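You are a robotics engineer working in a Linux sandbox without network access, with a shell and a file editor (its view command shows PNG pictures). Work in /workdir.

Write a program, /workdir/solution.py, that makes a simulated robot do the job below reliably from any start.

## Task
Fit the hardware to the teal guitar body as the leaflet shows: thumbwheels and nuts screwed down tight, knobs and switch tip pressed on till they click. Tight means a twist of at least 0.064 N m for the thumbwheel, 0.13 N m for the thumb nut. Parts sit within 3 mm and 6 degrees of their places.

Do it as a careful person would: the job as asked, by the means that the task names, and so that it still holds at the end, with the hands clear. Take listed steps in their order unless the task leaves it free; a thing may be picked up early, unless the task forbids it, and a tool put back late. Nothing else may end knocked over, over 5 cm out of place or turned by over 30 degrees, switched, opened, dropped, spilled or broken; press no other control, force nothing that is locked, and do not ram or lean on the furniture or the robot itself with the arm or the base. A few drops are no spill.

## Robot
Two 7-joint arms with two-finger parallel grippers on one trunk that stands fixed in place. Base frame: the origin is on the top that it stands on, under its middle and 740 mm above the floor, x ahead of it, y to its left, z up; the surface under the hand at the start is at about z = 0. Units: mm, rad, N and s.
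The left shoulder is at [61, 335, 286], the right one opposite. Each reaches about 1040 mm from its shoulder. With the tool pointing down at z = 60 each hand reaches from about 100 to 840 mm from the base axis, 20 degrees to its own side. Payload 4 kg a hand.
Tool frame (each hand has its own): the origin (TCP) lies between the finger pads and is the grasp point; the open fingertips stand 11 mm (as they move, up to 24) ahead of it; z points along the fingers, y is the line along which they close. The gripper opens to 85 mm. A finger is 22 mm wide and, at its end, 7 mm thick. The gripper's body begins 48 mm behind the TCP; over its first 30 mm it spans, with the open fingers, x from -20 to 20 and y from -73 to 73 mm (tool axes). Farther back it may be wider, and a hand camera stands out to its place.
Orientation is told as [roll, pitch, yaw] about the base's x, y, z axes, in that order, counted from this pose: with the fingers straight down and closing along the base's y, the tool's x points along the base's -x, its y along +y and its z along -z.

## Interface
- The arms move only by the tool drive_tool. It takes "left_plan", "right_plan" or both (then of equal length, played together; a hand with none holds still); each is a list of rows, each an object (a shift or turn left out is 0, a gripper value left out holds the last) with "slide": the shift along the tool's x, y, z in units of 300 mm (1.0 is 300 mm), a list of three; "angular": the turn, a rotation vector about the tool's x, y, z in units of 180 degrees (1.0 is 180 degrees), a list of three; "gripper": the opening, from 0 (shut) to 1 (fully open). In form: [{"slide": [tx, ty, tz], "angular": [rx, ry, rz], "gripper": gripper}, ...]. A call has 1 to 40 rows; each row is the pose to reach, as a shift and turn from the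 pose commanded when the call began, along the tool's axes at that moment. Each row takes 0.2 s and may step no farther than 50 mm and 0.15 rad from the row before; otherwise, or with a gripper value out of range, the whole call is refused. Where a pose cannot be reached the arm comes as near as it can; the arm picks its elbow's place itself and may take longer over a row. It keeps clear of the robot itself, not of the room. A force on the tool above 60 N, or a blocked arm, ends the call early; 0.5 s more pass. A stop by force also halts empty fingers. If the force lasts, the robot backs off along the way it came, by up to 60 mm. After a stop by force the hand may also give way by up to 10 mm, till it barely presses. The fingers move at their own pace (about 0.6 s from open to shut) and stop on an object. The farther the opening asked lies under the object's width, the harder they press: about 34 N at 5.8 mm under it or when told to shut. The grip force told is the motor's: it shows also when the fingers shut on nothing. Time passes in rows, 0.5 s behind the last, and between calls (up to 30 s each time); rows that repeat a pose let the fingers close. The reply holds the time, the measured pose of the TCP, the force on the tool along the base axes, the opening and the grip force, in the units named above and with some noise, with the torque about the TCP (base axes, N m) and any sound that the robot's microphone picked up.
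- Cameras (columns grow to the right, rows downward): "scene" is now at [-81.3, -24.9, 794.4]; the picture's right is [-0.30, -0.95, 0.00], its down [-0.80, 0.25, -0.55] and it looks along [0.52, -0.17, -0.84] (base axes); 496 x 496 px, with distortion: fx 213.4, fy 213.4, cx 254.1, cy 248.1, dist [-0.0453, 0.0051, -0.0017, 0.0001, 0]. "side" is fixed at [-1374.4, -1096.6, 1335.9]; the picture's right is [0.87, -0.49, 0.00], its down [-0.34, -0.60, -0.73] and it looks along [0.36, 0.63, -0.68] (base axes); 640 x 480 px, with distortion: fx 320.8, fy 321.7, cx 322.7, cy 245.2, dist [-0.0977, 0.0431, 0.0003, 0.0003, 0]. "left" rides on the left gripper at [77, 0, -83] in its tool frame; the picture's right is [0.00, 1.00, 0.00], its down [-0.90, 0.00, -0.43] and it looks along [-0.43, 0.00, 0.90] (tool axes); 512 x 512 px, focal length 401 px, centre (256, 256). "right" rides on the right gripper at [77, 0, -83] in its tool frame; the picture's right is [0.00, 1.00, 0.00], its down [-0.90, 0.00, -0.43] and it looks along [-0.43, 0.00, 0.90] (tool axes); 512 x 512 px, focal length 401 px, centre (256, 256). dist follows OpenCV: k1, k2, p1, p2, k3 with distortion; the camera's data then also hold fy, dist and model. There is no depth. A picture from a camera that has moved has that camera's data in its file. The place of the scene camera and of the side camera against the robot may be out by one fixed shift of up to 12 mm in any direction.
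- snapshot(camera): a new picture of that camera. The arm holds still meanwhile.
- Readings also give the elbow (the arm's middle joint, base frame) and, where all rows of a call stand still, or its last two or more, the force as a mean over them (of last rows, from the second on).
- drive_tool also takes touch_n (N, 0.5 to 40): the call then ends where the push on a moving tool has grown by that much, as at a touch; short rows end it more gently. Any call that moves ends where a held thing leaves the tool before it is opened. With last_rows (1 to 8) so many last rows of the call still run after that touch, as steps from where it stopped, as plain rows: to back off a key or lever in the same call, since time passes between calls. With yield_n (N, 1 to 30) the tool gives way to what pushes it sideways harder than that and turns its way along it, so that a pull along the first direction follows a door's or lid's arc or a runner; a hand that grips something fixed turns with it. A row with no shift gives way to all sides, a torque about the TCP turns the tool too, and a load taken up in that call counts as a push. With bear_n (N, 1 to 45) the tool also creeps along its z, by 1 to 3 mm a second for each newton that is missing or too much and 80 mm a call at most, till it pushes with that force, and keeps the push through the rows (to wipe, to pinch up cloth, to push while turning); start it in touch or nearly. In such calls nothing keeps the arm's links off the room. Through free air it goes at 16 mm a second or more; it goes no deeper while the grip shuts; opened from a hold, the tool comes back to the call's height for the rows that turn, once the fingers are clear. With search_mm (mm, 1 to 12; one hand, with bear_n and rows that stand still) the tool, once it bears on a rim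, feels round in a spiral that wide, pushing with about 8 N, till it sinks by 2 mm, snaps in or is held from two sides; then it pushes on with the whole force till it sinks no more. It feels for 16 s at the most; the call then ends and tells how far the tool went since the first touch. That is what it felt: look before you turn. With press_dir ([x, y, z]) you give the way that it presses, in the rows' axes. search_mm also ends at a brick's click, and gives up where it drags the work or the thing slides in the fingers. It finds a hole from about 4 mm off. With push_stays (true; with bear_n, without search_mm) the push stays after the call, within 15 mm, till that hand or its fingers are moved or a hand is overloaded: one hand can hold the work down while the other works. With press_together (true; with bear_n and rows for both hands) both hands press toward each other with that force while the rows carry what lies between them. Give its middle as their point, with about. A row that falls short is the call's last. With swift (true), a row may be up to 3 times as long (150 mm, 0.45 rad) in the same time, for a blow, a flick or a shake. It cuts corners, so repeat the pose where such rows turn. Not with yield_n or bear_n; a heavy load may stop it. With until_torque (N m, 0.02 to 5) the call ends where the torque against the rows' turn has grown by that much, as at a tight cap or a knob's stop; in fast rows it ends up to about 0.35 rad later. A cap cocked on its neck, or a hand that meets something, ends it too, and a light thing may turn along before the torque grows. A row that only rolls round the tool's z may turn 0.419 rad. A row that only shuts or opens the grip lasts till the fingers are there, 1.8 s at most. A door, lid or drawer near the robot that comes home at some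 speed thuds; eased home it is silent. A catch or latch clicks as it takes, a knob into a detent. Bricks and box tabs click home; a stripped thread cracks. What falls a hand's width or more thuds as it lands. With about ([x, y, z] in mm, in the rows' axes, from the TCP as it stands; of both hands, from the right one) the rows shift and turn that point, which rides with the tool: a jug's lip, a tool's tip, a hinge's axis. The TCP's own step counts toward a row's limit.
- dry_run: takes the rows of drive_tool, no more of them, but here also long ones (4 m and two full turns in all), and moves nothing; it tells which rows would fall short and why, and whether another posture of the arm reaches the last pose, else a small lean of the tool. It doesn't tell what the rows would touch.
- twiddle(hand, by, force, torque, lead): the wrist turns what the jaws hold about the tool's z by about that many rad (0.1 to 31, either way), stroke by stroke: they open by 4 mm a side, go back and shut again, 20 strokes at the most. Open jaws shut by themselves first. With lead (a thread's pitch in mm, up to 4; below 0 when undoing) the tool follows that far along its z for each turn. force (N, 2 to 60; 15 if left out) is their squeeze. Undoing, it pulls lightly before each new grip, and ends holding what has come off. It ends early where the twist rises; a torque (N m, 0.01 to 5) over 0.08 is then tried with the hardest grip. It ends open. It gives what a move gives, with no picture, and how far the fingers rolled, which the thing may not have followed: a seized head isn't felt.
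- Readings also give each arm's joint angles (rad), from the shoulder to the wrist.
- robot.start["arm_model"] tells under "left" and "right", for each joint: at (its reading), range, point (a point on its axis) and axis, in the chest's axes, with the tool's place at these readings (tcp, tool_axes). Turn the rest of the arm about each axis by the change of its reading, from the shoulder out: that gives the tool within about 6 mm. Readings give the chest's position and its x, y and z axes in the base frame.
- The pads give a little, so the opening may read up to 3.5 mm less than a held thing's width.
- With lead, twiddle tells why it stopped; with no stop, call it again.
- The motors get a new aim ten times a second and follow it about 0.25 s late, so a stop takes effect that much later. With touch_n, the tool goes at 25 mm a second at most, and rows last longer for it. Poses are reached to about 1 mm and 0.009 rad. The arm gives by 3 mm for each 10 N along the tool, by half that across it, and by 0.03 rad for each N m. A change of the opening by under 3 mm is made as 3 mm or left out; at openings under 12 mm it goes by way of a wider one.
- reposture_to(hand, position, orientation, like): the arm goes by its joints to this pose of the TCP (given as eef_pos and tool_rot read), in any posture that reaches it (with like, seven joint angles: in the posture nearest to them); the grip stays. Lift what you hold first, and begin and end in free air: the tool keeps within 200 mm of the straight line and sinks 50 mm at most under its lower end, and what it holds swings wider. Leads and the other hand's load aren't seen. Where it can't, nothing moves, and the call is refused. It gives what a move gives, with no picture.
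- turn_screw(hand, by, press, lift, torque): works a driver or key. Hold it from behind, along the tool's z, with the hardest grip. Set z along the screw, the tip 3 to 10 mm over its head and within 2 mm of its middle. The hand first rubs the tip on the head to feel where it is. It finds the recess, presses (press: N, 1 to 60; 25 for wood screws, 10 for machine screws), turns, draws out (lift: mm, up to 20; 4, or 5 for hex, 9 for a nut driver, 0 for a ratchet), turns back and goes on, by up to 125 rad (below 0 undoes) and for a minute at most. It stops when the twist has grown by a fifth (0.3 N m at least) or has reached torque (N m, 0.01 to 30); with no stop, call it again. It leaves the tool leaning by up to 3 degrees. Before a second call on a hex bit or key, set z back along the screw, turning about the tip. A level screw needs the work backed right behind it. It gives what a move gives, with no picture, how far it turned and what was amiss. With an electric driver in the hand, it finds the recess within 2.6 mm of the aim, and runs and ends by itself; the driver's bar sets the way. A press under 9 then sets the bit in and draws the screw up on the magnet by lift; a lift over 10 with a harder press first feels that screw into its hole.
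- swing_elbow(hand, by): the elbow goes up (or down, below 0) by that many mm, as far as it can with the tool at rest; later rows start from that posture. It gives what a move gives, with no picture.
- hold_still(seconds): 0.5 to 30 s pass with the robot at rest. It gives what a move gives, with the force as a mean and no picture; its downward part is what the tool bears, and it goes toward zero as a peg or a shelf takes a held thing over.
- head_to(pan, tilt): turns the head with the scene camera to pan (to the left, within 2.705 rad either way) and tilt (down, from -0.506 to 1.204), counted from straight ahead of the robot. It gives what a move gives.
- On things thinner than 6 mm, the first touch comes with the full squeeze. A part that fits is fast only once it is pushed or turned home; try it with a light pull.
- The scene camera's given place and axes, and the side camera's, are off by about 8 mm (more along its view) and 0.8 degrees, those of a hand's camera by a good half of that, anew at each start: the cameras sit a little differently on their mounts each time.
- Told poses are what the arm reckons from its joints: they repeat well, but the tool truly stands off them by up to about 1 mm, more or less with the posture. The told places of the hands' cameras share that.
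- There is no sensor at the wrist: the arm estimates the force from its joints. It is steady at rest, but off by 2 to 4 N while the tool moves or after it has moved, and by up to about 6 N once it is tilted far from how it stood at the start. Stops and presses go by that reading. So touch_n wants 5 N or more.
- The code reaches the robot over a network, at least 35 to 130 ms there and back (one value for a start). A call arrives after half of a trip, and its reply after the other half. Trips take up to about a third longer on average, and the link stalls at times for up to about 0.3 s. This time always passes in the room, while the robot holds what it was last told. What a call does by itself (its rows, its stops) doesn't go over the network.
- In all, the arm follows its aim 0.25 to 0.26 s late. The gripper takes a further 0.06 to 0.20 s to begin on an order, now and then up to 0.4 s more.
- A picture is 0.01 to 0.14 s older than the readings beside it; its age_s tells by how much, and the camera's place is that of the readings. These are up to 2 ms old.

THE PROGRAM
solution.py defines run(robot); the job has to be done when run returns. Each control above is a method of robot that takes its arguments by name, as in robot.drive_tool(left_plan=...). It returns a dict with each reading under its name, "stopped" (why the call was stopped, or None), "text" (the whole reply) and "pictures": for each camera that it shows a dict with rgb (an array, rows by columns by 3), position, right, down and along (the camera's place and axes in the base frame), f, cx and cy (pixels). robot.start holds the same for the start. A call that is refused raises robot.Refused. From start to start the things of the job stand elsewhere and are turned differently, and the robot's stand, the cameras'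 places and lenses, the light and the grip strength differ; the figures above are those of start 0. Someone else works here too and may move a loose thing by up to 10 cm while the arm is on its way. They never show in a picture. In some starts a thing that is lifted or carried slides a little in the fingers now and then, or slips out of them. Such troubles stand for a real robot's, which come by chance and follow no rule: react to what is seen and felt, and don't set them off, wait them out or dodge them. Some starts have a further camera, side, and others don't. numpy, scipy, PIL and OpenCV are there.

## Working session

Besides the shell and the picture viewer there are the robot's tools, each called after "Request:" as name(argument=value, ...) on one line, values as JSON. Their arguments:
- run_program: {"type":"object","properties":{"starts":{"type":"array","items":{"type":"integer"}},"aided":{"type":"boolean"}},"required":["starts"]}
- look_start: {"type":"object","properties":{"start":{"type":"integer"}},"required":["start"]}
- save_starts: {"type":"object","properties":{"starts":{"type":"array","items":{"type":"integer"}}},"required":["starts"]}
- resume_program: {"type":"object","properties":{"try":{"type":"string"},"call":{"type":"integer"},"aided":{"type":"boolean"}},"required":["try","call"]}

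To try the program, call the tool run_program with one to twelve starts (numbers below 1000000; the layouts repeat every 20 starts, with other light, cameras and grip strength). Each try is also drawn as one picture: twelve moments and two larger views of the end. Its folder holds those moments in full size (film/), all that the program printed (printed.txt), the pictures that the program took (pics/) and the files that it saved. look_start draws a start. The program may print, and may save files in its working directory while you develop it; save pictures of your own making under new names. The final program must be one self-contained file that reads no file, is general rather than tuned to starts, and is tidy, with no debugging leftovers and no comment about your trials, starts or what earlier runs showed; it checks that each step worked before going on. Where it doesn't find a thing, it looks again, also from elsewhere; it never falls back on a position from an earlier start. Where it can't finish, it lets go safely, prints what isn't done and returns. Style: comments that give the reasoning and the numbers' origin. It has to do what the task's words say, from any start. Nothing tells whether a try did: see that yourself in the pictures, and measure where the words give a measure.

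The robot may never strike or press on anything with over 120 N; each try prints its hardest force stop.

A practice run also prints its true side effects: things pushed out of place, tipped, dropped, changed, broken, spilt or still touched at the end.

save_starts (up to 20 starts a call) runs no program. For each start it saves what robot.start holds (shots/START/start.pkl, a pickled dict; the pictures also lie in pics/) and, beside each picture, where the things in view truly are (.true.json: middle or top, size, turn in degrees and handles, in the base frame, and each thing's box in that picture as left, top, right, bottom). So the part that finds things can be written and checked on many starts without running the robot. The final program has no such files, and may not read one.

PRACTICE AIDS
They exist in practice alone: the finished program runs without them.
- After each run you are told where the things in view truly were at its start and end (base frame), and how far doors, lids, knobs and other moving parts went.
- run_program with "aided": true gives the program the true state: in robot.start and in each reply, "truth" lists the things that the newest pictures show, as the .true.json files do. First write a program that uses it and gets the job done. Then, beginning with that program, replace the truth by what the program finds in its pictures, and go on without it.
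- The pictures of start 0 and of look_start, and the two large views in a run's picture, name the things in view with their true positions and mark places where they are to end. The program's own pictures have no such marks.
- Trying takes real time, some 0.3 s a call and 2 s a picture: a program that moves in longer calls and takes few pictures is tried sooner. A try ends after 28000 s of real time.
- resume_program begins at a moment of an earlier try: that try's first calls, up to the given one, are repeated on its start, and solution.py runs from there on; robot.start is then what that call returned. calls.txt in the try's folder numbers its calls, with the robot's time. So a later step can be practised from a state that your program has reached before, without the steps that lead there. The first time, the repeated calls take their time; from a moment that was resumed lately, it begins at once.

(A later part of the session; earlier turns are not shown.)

```bash
cd /workdir; wc -c src/*; cat dev/build.sh; head -c 29000 src/j_bench*
```

```text
  2867 src/a_head.py
  5230 src/b_view.py
 18322 src/c_arm.py
  3149 src/d_room.py
  9133 src/e_edges.py
  4644 src/f_body.py
 12811 src/g_parts.py
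 11501 src/h_find.py
  7678 src/i_grips.py
 31555 src/j_bench.py
 34759 src/k_work.py
141649 total
#!/bin/bash
# usage: build.sh final | build.sh dev [extra python]
cd /workdir
if [ "$1" = final ]; then cat src/*.py | grep -v '# DEV$' > solution.py
else cat src/*.py dev/tail.py > solution.py; echo "$2" >> solution.py; fi
python -c "import ast;ast.parse(open('solution.py').read())" && wc -l solution.py


# ---------------------------------------------------------------- getting about over the bench

HIGH = 305.0    # with the TCP this high the fingers pass over everything on the bench
# Places on the table to look at, in the body's frame: parts lie up to 520 mm along and 310 mm across from it.
SURVEY = [(-520, -90), (-520, 90), (-370, 230), (-370, 0), (-370, -230), (-170, -230), (-170, 0), (-170, 230),
          (40, -230), (260, -230), (260, 0), (260, 230), (440, 230), (440, 0), (440, -230)]
# Views for calibrating a camera: the wrist's roll, the lean, the distance, and the place on the body.
# Different rolls tell the camera's shift from the body's, different leans its tilt from its shift.
CALIBRATION = [(-1.9, 0, 200, 60, 25), (-1.3, 0.5, 230, 90, -25), (-0.6, -0.2, 180, 40, 0), (0, 0.5, 190, 30, 30),
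               (0, 0.1, 160, 70, -30), (0.6, -0.2, 240, 60, 0), (1.3, 0.5, 200, 40, -25), (1.9, 0, 190, 80, 25)]

Move = collections.namedtuple('Move', 'cost arm part width pick target')
EASY = 2.2      # the cost up to which no better move is looked for
NO_CHOICE = Choice(math.inf, None)
cost_of = operator.attrgetter('cost')


def aimed(spot, heading, lean, distance=None):
    """The tool pose from which the hand's camera looks at spot; with no distance, from HIGH."""
    axes = tool_axes(heading, lean)
    along, offset = axes @ HAND_CAMERA.R[:, 2], axes @ HAND_CAMERA.p
    return Pose(spot - (distance or (spot[2] - offset[2] - HIGH) / along[2]) * along - offset, axes)


class Bench:
    """What is known of the bench, and how the arms get about over it."""

    def __init__(self, robot):
        self.robot = robot
        self.arms = [Arm(robot, 'left'), Arm(robot, 'right')]
        self.body = None
        self.room = None
        self.parts = []
        self.rest = []          # the prisms of REST
        self.overviews = []
        self.first_views = []   # the survey's pictures,
        self.origins = []       # and the parts as they stood in them
        self.phantoms = []      # what looked like a part from afar but not from near, once for each time
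        self.failures = []      # (arm, tool pose) for each that did not work out

    # ---- obstacles

    def things(self, but=None):
        """All that has a known shape, as prisms."""
        loads = [arm.load for arm in self.arms]
        shapes = [(OUTLINE, 0, 0)] + FITTINGS
        return ([Prism(self.body.apply(lifted(polygon, 0)), self.body.p[2] + top, 0.7) for polygon, _, top in shapes]
                + self.rest + [part.prism() for part in self.parts if part is not but and part not in loads])

    def obstacles(self, but=None):
        everywhere = box(4000, 4000)
        if self.room is not None:
            floors = [Prism(everywhere, 0), Prism(self.room.mat, MAT_TOP, 8)]
            return ROBOT_FEET + MAST + self.things(but) + [self.room] + floors
        # Before the survey all is taken as filled up to the leaflet's height, and the wall as close behind it.
        wall = [] if self.body is None else [Prism(box(2000, 4000, self.body.p[0] + 1350), 2000)]
        return ROBOT_FEET + MAST + wall + [Prism(everywhere, 270)]

    def other(self, arm):
        return self.arms[arm is self.arms[0]]

    def idle_arm(self, arm):
        """The other arm as it will stand while this one works."""
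        other = self.other(arm)
        return other.rods(other.parking(), other.elbow_for(other.parking())[1])

    @staticmethod
    def clearance(arm, poses, hand, obstacles, margin=0.0, rises=(0,)):
        """For each pose, the least gap to the obstacles at any of these rises above it."""
        centres, radii = arm.balls(poses, hand)
        # Most things are lower than 90 mm and far from all that comes so low. Leaving them out saves time.
        low = np.vstack([poses[0].p, centres[centres[..., 2] - radii < 90]])[:, :2]
        reach = np.linalg.norm(low - low[0], axis=1).max() + radii.max() + AMPLE
        near = [thing for thing in obstacles if not isinstance(thing, Prism) or thing.top + margin > 90
                or math.dist(thing.middle, low[0]) < thing.radius + thing.margin + reach]
        centres = centres + np.reshape(rises, (-1, 1, 1, 1)) * UP
        return np.min([thing.gaps(centres, radii + margin).min((0, 2)) for thing in near], 0)

    def bad_luck(self, arm, pose):
        """What has failed once is tried in another way if there is one."""
        return sum(1.5 for failed, failure in self.failures
                   if failed is arm and math.dist(failure.p[:2], pose.p[:2]) < 15 and failure.gap(pose)[1] < 0.35)

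    def ranked(self, arm, choices, hand, obstacles, margin=0.0, rises=(0,)):
        """The choices of pose that are in reach and free, with the cost of their strain and lack of room added."""
        choices = [Choice(cost + max(arm.strain(pose), arm.strain(pose.shifted(min(rises[-1], 50) * UP))), pose)
                   for cost, pose in choices]
        choices = [choice for choice in choices if choice.cost < math.inf]
        if not choices:
            return []
        gaps, own_gaps = (self.clearance(arm, [pose for _, pose in choices], hand, group, margin, rises)
                          for group in (obstacles, self.idle_arm(arm) + COLUMNS + MAST))
        # The robot keeps up to 26 mm more from itself than these balls and rods do.
        crowding = 2 * np.maximum(0, 1 - gaps / AMPLE) ** 2 + 4 * np.maximum(0, 1 - own_gaps / 30) ** 2
        return sorted((Choice(cost + more + self.bad_luck(arm, pose), pose) for (cost, pose), more, gap
                       in zip(choices, crowding, np.minimum(gaps, own_gaps)) if gap > 0), key=cost_of)

    # ---- travel

    def go(self, arm, goal, but=None):
        """Take the arm to goal by a free way, with the other arm parked."""
        self.park(self.other(arm))
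        self.travel(arm, goal, but)

    def park(self, arm):
        for azimuth in (1.2, 1.0, 1.4):
            if not arm.parked:
                with contextlib.suppress(OutOfReach):
                    self.travel(arm, arm.parking(azimuth))
                    arm.parked = True

    def travel(self, arm, goal, but=None):
        arm.raise_elbow()
        other = self.other(arm)
        with self.attempt(arm, goal):
            rows = self.way(arm, goal, other.rods(other.pose, other.read('elbow')) + self.obstacles(but))
            if rows is None:
                raise OutOfReach(f'the {arm.name} arm has no free way to {goal.p.round()}')
            arm.parked = False
            stopped = arm.drive(rows[1:])
            if stopped:
                raise Trouble(f'the {arm.name} arm was stopped on its way: {stopped}')

    @contextlib.contextmanager
    def attempt(self, arm, pose):
        """Trouble in this block counts against the pose, unless it is that a part has slipped."""
        try:
            yield
        except Trouble:
            self.failures += [(arm, pose)] * (not arm.lost_load)
            raise

    def way(self, arm, goal, obstacles):
        """Rows from the arm's aim to goal that are free and that the robot accepts, or None.

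        Close to the robot the way up may be barred, so there are stops to go by: a step forward from
        either end, and low over the body, from where ways lead under the other arm and past the mast."""
        hand, begun = arm.hand(), [[arm.aim]]

        def onward(rows, stop):
            legs = itertools.islice(self.legs(arm, rows[-1], stop, hand, obstacles), 6)
            return first(rows + leg for leg in legs if arm.can_follow(rows + leg))

        def before(pose):
            return [pose.shifted(120 * turn_z(angle)[:, 0]) for angle in (0, -0.8, 0.8)]

        rows = onward(begun[0], goal)
        if rows or self.room is None:
            return rows
        middles = [Pose(self.body.p + UP * 85, tool_axes(heading)) for heading in np.arange(8) * math.pi / 4]
        for stops in (before(arm.aim), middles, before(goal)):
            starts = begun[::-1]
            for _, stop in self.ranked(arm, [Choice(0, stop) for stop in stops], hand, obstacles, 7)[:2]:
                with contextlib.suppress(OutOfReach):
                    there = first(onward(start, stop) for start in starts)
                    rows = there and onward(there, goal)
                    log('   by way of', stop.p, bool(there), bool(rows))  # DEV
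                    if rows:
                        return rows
                    begun += [there] if there else []
        return None

    @staticmethod
    def legs(arm, start, goal, hand, obstacles):
        """Rows that go up, across and down: the lowest first, but last those that pass nearer than 7 mm."""
        def gaps(poses, margin):
            centres, radii = arm.balls(poses, hand)
            return (obstacle.gaps(centres, radii + margin).min() for obstacle in obstacles)

        # To each thing the way may come as near as its ends are.
        least = {margin: np.minimum(0, np.subtract(list(gaps([start, goal], margin)), 0.5)) for margin in (0, 3)}
        least[7] = np.zeros(len(obstacles))

        def free(poses, margin):
            return all(gap > limit for gap, limit in zip(gaps(poses, margin), least[margin]))

        top, narrow = max(start.p[2], goal.p[2]), []
        for height in [top] + [z for z in (top + 35, 130, 210, 310, 380) if z > top + 20]:
            leave, arrive = arm.raised(start, height), arm.raised(goal, height)
            up, down = straight(start, leave), straight(arrive, goal)
            if not free(up + down, 0):
                continue
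            distance, angle = leave.gap(arrive)
            for across in arm.crossings(leave, arrive, height):
                if distance < 2 and angle < 0.02 and len(across) == 2 or free(across, 7):
                    yield paced(up) + paced(across) + paced(down)
                else:
                    narrow.append((up, across, down))
        yield from (paced(up) + paced(across) + paced(down) for up, across, down in narrow if free(across, 3))

    # ---- looking round

    def look_from(self, arm, choices):
        """A picture from the best of these poses that the arm gets to, in a list; none if there is no such pose."""
        for _, pose in self.ranked(arm, choices, arm.hand(), self.obstacles(), 9)[:3]:
            with contextlib.suppress(OutOfReach):
                self.go(arm, pose)
                if arm.load is None and arm.width < FULL_OPEN - 3 and pose.p[2] > HIGH - 1:
                    arm.grip(FULL_OPEN)
                return [arm.look()]
        log('   no view')  # DEV
        return []

    def overview(self, arm, spot):
        """Look at a place from high up, as straight down as the arm allows."""
        roll = arm.polar(arm.aim)[5]
        poses = [(lean, aimed(spot, heading, lean)) for heading in np.arange(16) * math.pi / 8
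                 for lean in (-0.3, -0.15, 0, 0.2, 0.45, 0.65, 0.85)]
        return self.look_from(arm, [Choice(2 * abs(lean - CAMERA_TILT) + 0.2 * abs(arm.polar(pose)[5] - roll), pose)
                                    for lean, pose in poses])

    def nearer_arm(self, spot):
        return min(self.arms, key=lambda arm: np.linalg.norm(spot - arm.shoulder))

    def survey_spots(self):
        return [self.body.apply([u, v, -BODY_TOP]) for u, v in SURVEY]

    def find_body(self):
        """Find the body with the head's camera; failing that, with the arms out of the way and the head turned."""
        grid, yaws = Grid((0, -800), (800, 800), 5), np.radians(np.arange(-180, 180, 4))
        score, body = spot_body(View(self.robot.start['pictures']['scene']), grid, yaws)
        for pan in (0, -0.6, 0.6):
            if score > 0.6:
                break
            for arm in self.arms:
                self.park(arm)
            self.robot.head_to(pan=pan, tilt=1.0)
            picture = self.robot.snapshot(camera='scene')['pictures']['scene']
            score, body = max((score, body), spot_body(View(picture), grid, yaws), key=lambda match: match[0])
        if score < 0.4:
            raise Trouble('the teal body is not in view')
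        self.body = body

    def refind_body(self, arm):
        """Look at the whole body from above, in case it has been moved. Returns the pictures."""
        views = self.overview(arm, self.body.p)
        for view in views:
            score, body = respot_body(view, self.body, 130)
            log('body from above', score, body.p, body.yaw)  # DEV
            if score > 0.45:
                self.set_body(body)
        return views

    def set_body(self, body):
        self.body = body
        for part in self.parts:
            if part.seat is not None:
                part.pose = body @ part.seat

    def calibrate(self, arm):
        for _ in range(3):
            views = []
            for roll, best, distance, u, v in CALIBRATION:
                poses = [(lean, aimed(self.body.apply([u, v, 0]), heading, lean, distance))
                         for heading in np.arange(24) * math.pi / 12 for lean in (-0.2, 0, 0.25, 0.5)]
                views += self.look_from(arm, [Choice(2 * (abs(arm.polar(pose)[5] - roll) + abs(lean - best)), pose)
                                              for lean, pose in poses])
            if len(views) > 3:
                mount, body, share = calibrate(views, self.body)
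                log('calibrated', arm.name, mount[:3], np.degrees(mount[3:]), body.p, np.degrees(body.yaw), share, len(views))  # DEV
                if share > 0.75:
                    arm.mount = mount
                    self.set_body(body)
                    return
            self.refind_body(arm)
        raise Trouble(f'the {arm.name} camera does not show the recesses of the body where they should be')

    def survey(self):
        """Map the bench from high up, calibrate both hand cameras on the body, and find the parts."""
        self.find_body()
        seen = {}
        for arm in self.arms:
            seen[arm] = self.refind_body(arm)
            spots = [spot for spot in self.survey_spots() if self.nearer_arm(spot) is arm]
            for spot in spots[::-arm.side]:
                seen[arm] += self.overview(arm, spot)
            arm.grey = mat_colour(seen[arm], self.body)
            for view in seen[arm]:
                view.grey = arm.grey
            self.overviews += seen[arm]
        self.map_room()
        for arm in self.arms[::-1]:
            self.calibrate(arm)
            for view in seen[arm]:
                view.remount(arm.mount)
        postures = [(kind.standing, 1 + kind.rest) for kind in LEAFLET_ORDER] + [(TIP.lying, 1)]
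        self.adopt(search(self.overviews, postures, self.room, False), 0.42)
        self.first_views, self.origins = list(self.overviews), [part.prism() for part in self.parts]
        self.room = None
        self.map_room()
        log_state(self)  # DEV

    def map_room(self):
        prisms = self.origins + self.rest + [part.prism() for part in self.parts]
        self.room = Room(self.overviews, self.body, prisms, self.room)

    def look_round(self, part):
        """Room that no camera has looked through counts as filled, so more pictures may open a way to a part."""
        for by in ((0, 0, 0), (50, 0, 0), (0, 50, 0), (-50, 0, 0), (0, -50, 0)):
            self.overviews += self.overview(self.nearer_arm(part.middle), part.middle + by)
        self.map_room()

    def free_seats(self, kind):
        return [seat for seat in kind.seats if not any(part.home is seat for part in self.parts)]

    def could_be(self, part):
        """Whether a part seen here is still missing, is on the table or the body, and is not where another is."""
        kind, middle = part.kind, part.middle
        # The table begins under the robot.
        on_table = -30 < middle[0] < self.room.wall and abs(self.body.local(middle)[0]) < BENCH_HALF
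        # It is high up over the body and low away from it; at the body's side it may lean on that.
        apart = self.things()[0].gaps(middle[None] * [1, 1, 0], 1.0)[0]
        borne = middle[2] > 30 if apart < 0 else middle[2] < 30 or apart < kind.radius and middle[2] < 55
        if self.origins:
            # It may have fallen across another part, and a ring may lie round one.
            taken = any(math.dist(other.middle[:2], middle[:2]) < 3 + other.kind.half[0] / 2
                        for other in self.parts if (kind is RING) == (other.kind is RING))
        else:
            # Parts are laid out apart.
            core = np.vstack([middle, middle + 0.8 * (part.pose.apply(kind.corners) - middle)]) * [1, 1, 0]
            taken = any(other.prism().gaps(core, 0.01).min() < 0 for other in self.parts)
        on_seat = any(np.linalg.norm((self.body.local(middle) - seat.p)[:2]) < 7 for seat in self.free_seats(kind))
        return (on_table and borne and (on_seat or not taken) and self.doubts(part) < 2
                and len(kind.seats) > sum(other.kind is kind for other in self.parts))

    def adopt(self, found, least):
        """Take over the best of these (score, part). Returns whether there was any."""
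        count = len(self.parts)
        for score, part in sorted(found, key=lambda item: -item[0]):
            if score > least and self.could_be(part):
                self.ground(part)
                self.parts.append(part)
                log('found', part.kind.name, part.middle, round(part.frame.yaw, 2), 'lies' * int(part.lies), 'inverted' * int(part.inverted), score)  # DEV
        guard = first(part for part in self.parts if part.kind is GUARD and 8 < part.frame.p[2] < 20)
        if guard and not self.rest:
            floor = self.room.floor(guard.middle)
            self.rest = [Prism(guard.frame.apply(lifted(polygon, 0)), floor + top, 0.7) for polygon, top in REST]
        return len(self.parts) > count

    def likelihood(self, part, views):
        """0 to 1. A part looks right from all sides, is hardly inside other things, and is new since the survey."""
        posture, edges, views = part.posture, part.posture.edges.moved(part.frame), part.showing(views)
        if not views:
            return 0.0
        frame, match = locate(views, part.kind.edges.moved(posture.offset), part.frame,
                              [1, 1, 0.5, 0, 0, 0.05 * bool(posture.period)])
        part.pose = frame @ posture.offset
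        # It may be hidden or in the glare in some of the pictures.
        score = np.quantile(match * [paint_fits(view, posture, frame) for view in views], 0.6)
        crowded = min(thing.gaps(part.middle[None], 0.0)[0] for thing in ROBOT_FEET + [self.room]) < 0
        if self.displaced(part):
            shifts = np.array(list(itertools.product(span(3, 1.5), span(3, 1.5), [0])))
            before = max(agreement(view, edges, shifts).max() for view in self.first_views) / len(edges.points)
            # Mere grain agrees by up to 0.3. Something is left of the score, as the survey may have missed it.
            score *= 1 - np.clip(before - 0.3, 0, 0.45)
        return score * (0.6 if crowded else 1) * (0.8 if len(views) < 2 else 1)

    def displaced(self, part):
        return all(math.dist(origin.middle, part.middle[:2]) > 10 for origin in self.origins)

    def doubts(self, part):
        """How often this part has been looked for in vain at its place."""
        return sum(other.kind is part.kind and math.dist(other.middle, part.middle) < 10 for other in self.phantoms)

    def ground(self, part):
        """Planning goes by the floors' true heights, so the few mm that pictures are off are taken out."""
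        corners = part.pose.apply(part.kind.corners)
        foot = corners[corners[:, 2].argmin()] if part.leans else part.frame.p
        floor = self.room.floor(foot)
        for level in (floor, floor + part.kind.rest * (not part.leans), self.body.p[2]):
            if abs(level - foot[2]) < 4:
                part.pose = part.pose.shifted(UP * (level - foot[2]))
                break

    def seek(self, kind, near=None):
        """Look for a missing part round the place where it last was, and then all over the bench."""
        postures = [(posture, floor) for posture in kind.postures for floor in (1, self.body.p[2])]
        postures += [(kind.standing, 1 + kind.rest)] * bool(kind.rest)
        spots = sorted(self.survey_spots() + [self.body.p], key=lambda spot: self.nearer_arm(spot).parked)
        rounds = [spots[k:k + 4] for k in range(0, len(spots), 4)]
        if near is not None:
            rounds[:0] = near + [(0, 0, 0), (40, 40, 0)], near + [(110, 0, 0), (0, 130, 0), (-110, 0, 0), (0, -130, 0)]
        views, guesses = [], [Part(kind, self.body @ seat) for seat in self.free_seats(kind)]
        for places in rounds:
            new = [view for spot in places for view in self.overview(self.nearer_arm(spot), spot * [1, 1, 0])]
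            views += new
            guesses += [part for _, part in search(new, postures, self.room, True) if self.could_be(part)][:10]
            found = sorted(((self.likelihood(part, views), part) for part in guesses), key=lambda item: -item[0])
            # It may also lean or lie on something. Any shape fits better with so much freedom, hence the 0.1.
            leaning = [part.tilted(part.showing(views)) for _, part in found[:6] if len(part.showing(views)) > 1]
            found += [(self.likelihood(part, views) - 0.1, part) for part in leaning]
            log('seek', kind.name, [(round(float(s), 2), *p.middle.round().tolist(), round(np.degrees(arccos(p.pose.R[2, 2])))) for s, p in sorted(found, key=lambda i: -i[0])[:3]])  # DEV
            # Parts come to 0.65 and more, look-alikes to under 0.5; a doubtful one is tried only in the end.
            if self.adopt(found, 0.33 if places is rounds[-1] else 0.55):
                return
        self.phantoms.clear()
        raise Trouble(f'no {kind.name} is to be seen on the bench')

    # ---- choosing grips

    def easiest(self, arm, poses, hand, obstacles, margin=0.0):
        """Of these tool poses, the one that is best reached straight from above."""
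        choices = [Choice(0, pose) for pose in poses]
        return first(self.ranked(arm, choices, hand, obstacles, margin, (0, 15, 40, 75))) or NO_CHOICE

    def handiest(self, poses, hand, obstacles):
        """The arm that gets best to one of these poses, and that pose. Changing arms takes time."""
        choices = {arm: self.easiest(arm, poses, hand, obstacles) for arm in self.arms}
        arm = min(choices, key=lambda arm: choices[arm].cost + 0.3 * arm.parked)
        if choices[arm].pose is None:
            raise OutOfReach(f'neither hand gets to {poses[0].p.round()}')
        return arm, choices[arm].pose

    @staticmethod
    def releases(kind, held, target):
        """The tool poses that put a part held like this at target, with the hand on top and the fingers level."""
        _, across, along = (target.R[2] @ kind.turns @ held.R.T).T
        return [target @ Pose(R=axes) @ held.inverse() for axes in kind.turns[(abs(across) < 0.15) & (along < -0.44)]]

    def placing(self, arm, kind, held, width, target, obstacles, margin=0.0):
        """The tool pose at which to let go. It may be a little high where the fingers have no room."""
        # On the body a part has to be 2.5 mm into its guide before it is let go.
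        guided = max(0, kind.entry - self.body.local(target.p)[2] - 2.5)
        best, poses = NO_CHOICE, self.releases(kind, held, target)
        for drop in (0, 2.2, 3.45, 5.4, 7.3, 10):
            if drop <= guided and 0.15 * drop < best.cost:
                cost, pose = self.easiest(arm, [pose.shifted(drop * UP) for pose in poses],
                                          hand_balls(width, SPARE), obstacles, margin)
                best = min(best, Choice(cost + 0.15 * drop, pose), key=cost_of)
        return best

    def moves(self, part, targets, but=None):
        """For each of the targets that the part can be taken to in one grip, the easiest way to do so."""
        obstacles, options, frame = self.obstacles(but or part), grips(part, part.overturned), part.frame
        turns = [frame] if part.lies else [frame @ alike for alike in part.kind.alike]
        nominal = [(frame @ grip.tool).inverse() @ part.pose for grip in options]
        # If the fingers cannot be square to a leaning or thin part, one may stay over the mat or the rest's foot.
        slopes = (0, 0.05, -0.05, 0.12, -0.12) if part.leans else (0.05, -0.05) if part.kind.rest else ()
        if part.kind.rest and not self.displaced(part):
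            # It overhangs its rest on all sides.
            obstacles, slopes = [obstacle for obstacle in obstacles if obstacle not in self.rest], ()

        @functools.cache
        def picking(k, arm):
            width, poses = options[k].width, [turned @ options[k].tool for turned in turns]
            for slope in (None, *slopes):
                tried = poses if slope is None else [sloped(pose, width, slope) for pose in poses]
                cost, pose = self.easiest(arm, tried, hand_balls(width, SPARE), obstacles)
                if pose is not None:
                    return Choice(cost + 5 * abs(slope or 0), pose)
            return NO_CHOICE

        for target in targets:
            best = Move(math.inf, None, part, 0, None, target)
            to_seat = part.stands and target.p[2] > BODY_TOP / 2
            for (k, grip), arm in itertools.product(enumerate(options), self.arms):
                cost = grip.cost + 0.3 * arm.parked + (grip.risk if to_seat else 0)
                if cost >= best.cost or not self.releases(part.kind, nominal[k], target):
                    continue
                more, pick = picking(k, arm)
                if cost + more < best.cost:
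                    # The true grip will be up to half a mm off the planned one.
                    more += self.placing(arm, part.kind, gripped(pick, part), grip.width, target, obstacles, 0.5).cost
                    best = min(best, Move(cost + more, arm, part, grip.width, pick, target), key=cost_of)
            if best.arm:
                yield best

    def free_spots(self, part, near):
        """Level, roomy places on the table for this part, the handiest first and 60 mm apart."""
        room, radius = self.room, part.kind.radius
        points = room.grid.at(0)[::2, ::2][room.flat[::2, ::2] > radius + 8]
        gaps = [thing.gaps(points, radius + 20) for thing in self.things(part) + ROBOT_FEET + [room]]
        # To take it up again a hand needs room higher up too, and is at ease 300 to 540 mm from its shoulder.
        gaps = np.min(gaps + [room.gaps(points + 110 * UP, 65)], 0)
        reach = np.min([abs(np.linalg.norm((points - arm.shoulder)[:, :2], axis=1) - 420) for arm in self.arms], 0)
        costs = np.linalg.norm((points - near)[:, :2], axis=1) - 6 * np.minimum(gaps, 30) + 3 * np.maximum(reach, 120)
        spots = []
        for k in np.argsort(costs):
            if gaps[k] > 0 and len(spots) < 20 and all(math.dist(points[k], spot) > 60 for spot in spots):
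                spots.append(points[k] + UP * room.floor(points[k]))
        return spots

    def by_the_table(self, part, target, layings):
        """The best move to one of these poses on the table, rated by the harder of it and the move after it."""
        best, found = None, 0
        for move in self.moves(part, layings):
            laid = Part(part.kind, move.target)
            if best is None or move.cost < best.cost:
                after = (target if laid.stands else laid.pose if laid.overturned else
                         laid.frame if laid.lies else laid.frame @ part.kind.lying.offset)
                for onward in self.moves(laid, [after], part):
                    move = move._replace(cost=max(move.cost, onward.cost))
                    best, found = min(best or move, move, key=cost_of), found + (move.cost < 6)
            # The more fair ones have been tried, the less is to be hoped for from the rest.
            if best and best.cost < EASY + 0.3 * max(0, found - 4):
                break
        return best

    def next_move(self, part, seat):
        """Straight to its seat if one grip does it with ease; else by way of the table if that is easier.

        A part that leans settles anyhow as the fingers shut, so it is always laid flat first."""
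        kind, target = part.kind, self.body @ seat
        if part.overturned and not part.leans:
            return first(self.moves(part, [part.pose]))
        best = first(self.moves(part, [target] * (part.stands and not part.leans)))
        spots = self.free_spots(part, (part.middle + target.p) / 2)
        # What cannot be stood up in one grip is first laid on its side where a hand can lean towards it,
        # or else taken as it is to where there is more room.
        offsets = [Pose()] + [kind.lying.offset] * (part.inverted and not part.overturned)
        offsets += [part.frame.inverse() @ part.pose] * (not part.stands)
        for extra, offset in enumerate(
```

```bash
cd /workdir; tail -c +29001 src/j_bench*
```

```text
offsets, 1):
            if best is None or best.cost > EASY + extra:
                period = 2 * math.pi if abs(offset.R[2, 2]) < 0.5 else kind.period or 0.1
                layings = [upright(spot, yaw) @ offset for spot in spots for yaw in np.arange(0, period, math.pi / 4)]
                move = self.by_the_table(part, target, layings)
                if move and (best is None or move.cost + extra < best.cost):
                    best = move._replace(cost=move.cost + extra)
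        return best

    def ways_out(self, part):
        """Straight ways over the table that leave a part with more room, as (cost, way)."""
        room, lengths = self.room, np.arange(0, 91, 6)
        things = self.things(part) + ROBOT_FEET + [room]
        points = part.pose.apply(part.kind.edges.points[::3]) * [1, 1, 0] + 3 * UP
        for angle in np.arange(24) * math.pi / 12:
            ways = lengths[:, None] * turn_z(part.frame.yaw + angle)[:, 0]
            path = points + ways[:, None]
            gaps = np.min([thing.gaps(path, 0.1) for thing in things], 0)
            hits, on_mat = (gaps < 0).mean(1), room.grid.lookup(room.on_mat, path).any(1)
            # It must not run into more than it touches now, nor from the bare table against the mat's edge.
            free = np.cumsum((hits > hits[0] + 0.02) | (on_mat > on_mat[0])) == 0
            worth = (np.minimum(gaps.min(1), 30) + np.minimum(room.grid.lookup(room.flat, path).min(1), 15)
                     + np.minimum(room.gaps(path.mean(1) + 110 * UP, 65), 0) - lengths / 8)
            gain = (worth - worth[0]) * free
            if gain.max() > 2:
                # Pushed slantwise, a long part mostly just turns.
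                yield bool(part.kind.period) * abs(math.sin(2 * angle)) - gain.max() / 10, ways[gain.argmax()]

    def best_shove(self, part):
        """The best push for a part that cannot be gripped where it is, from one tool pose to another, or None."""
        found, hand, obstacles = [], hand_balls(0), self.obstacles(part)
        for (cost, way), arm in itertools.product(self.ways_out(part), self.arms):
            for more, start in self.ranked(arm, pushers(part, way), hand, obstacles + [part.prism()], 0, (0, 15, 40)):
                end = start.shifted(way + 10 * unit(way))
                if self.clearance(arm, straight(start, end, 5), hand, obstacles).min() > 0 and arm.strain(end) < 2:
                    found.append(Move(cost + more, arm, part, 0, start, end))
                    break
        return min(found, key=cost_of, default=None)
```

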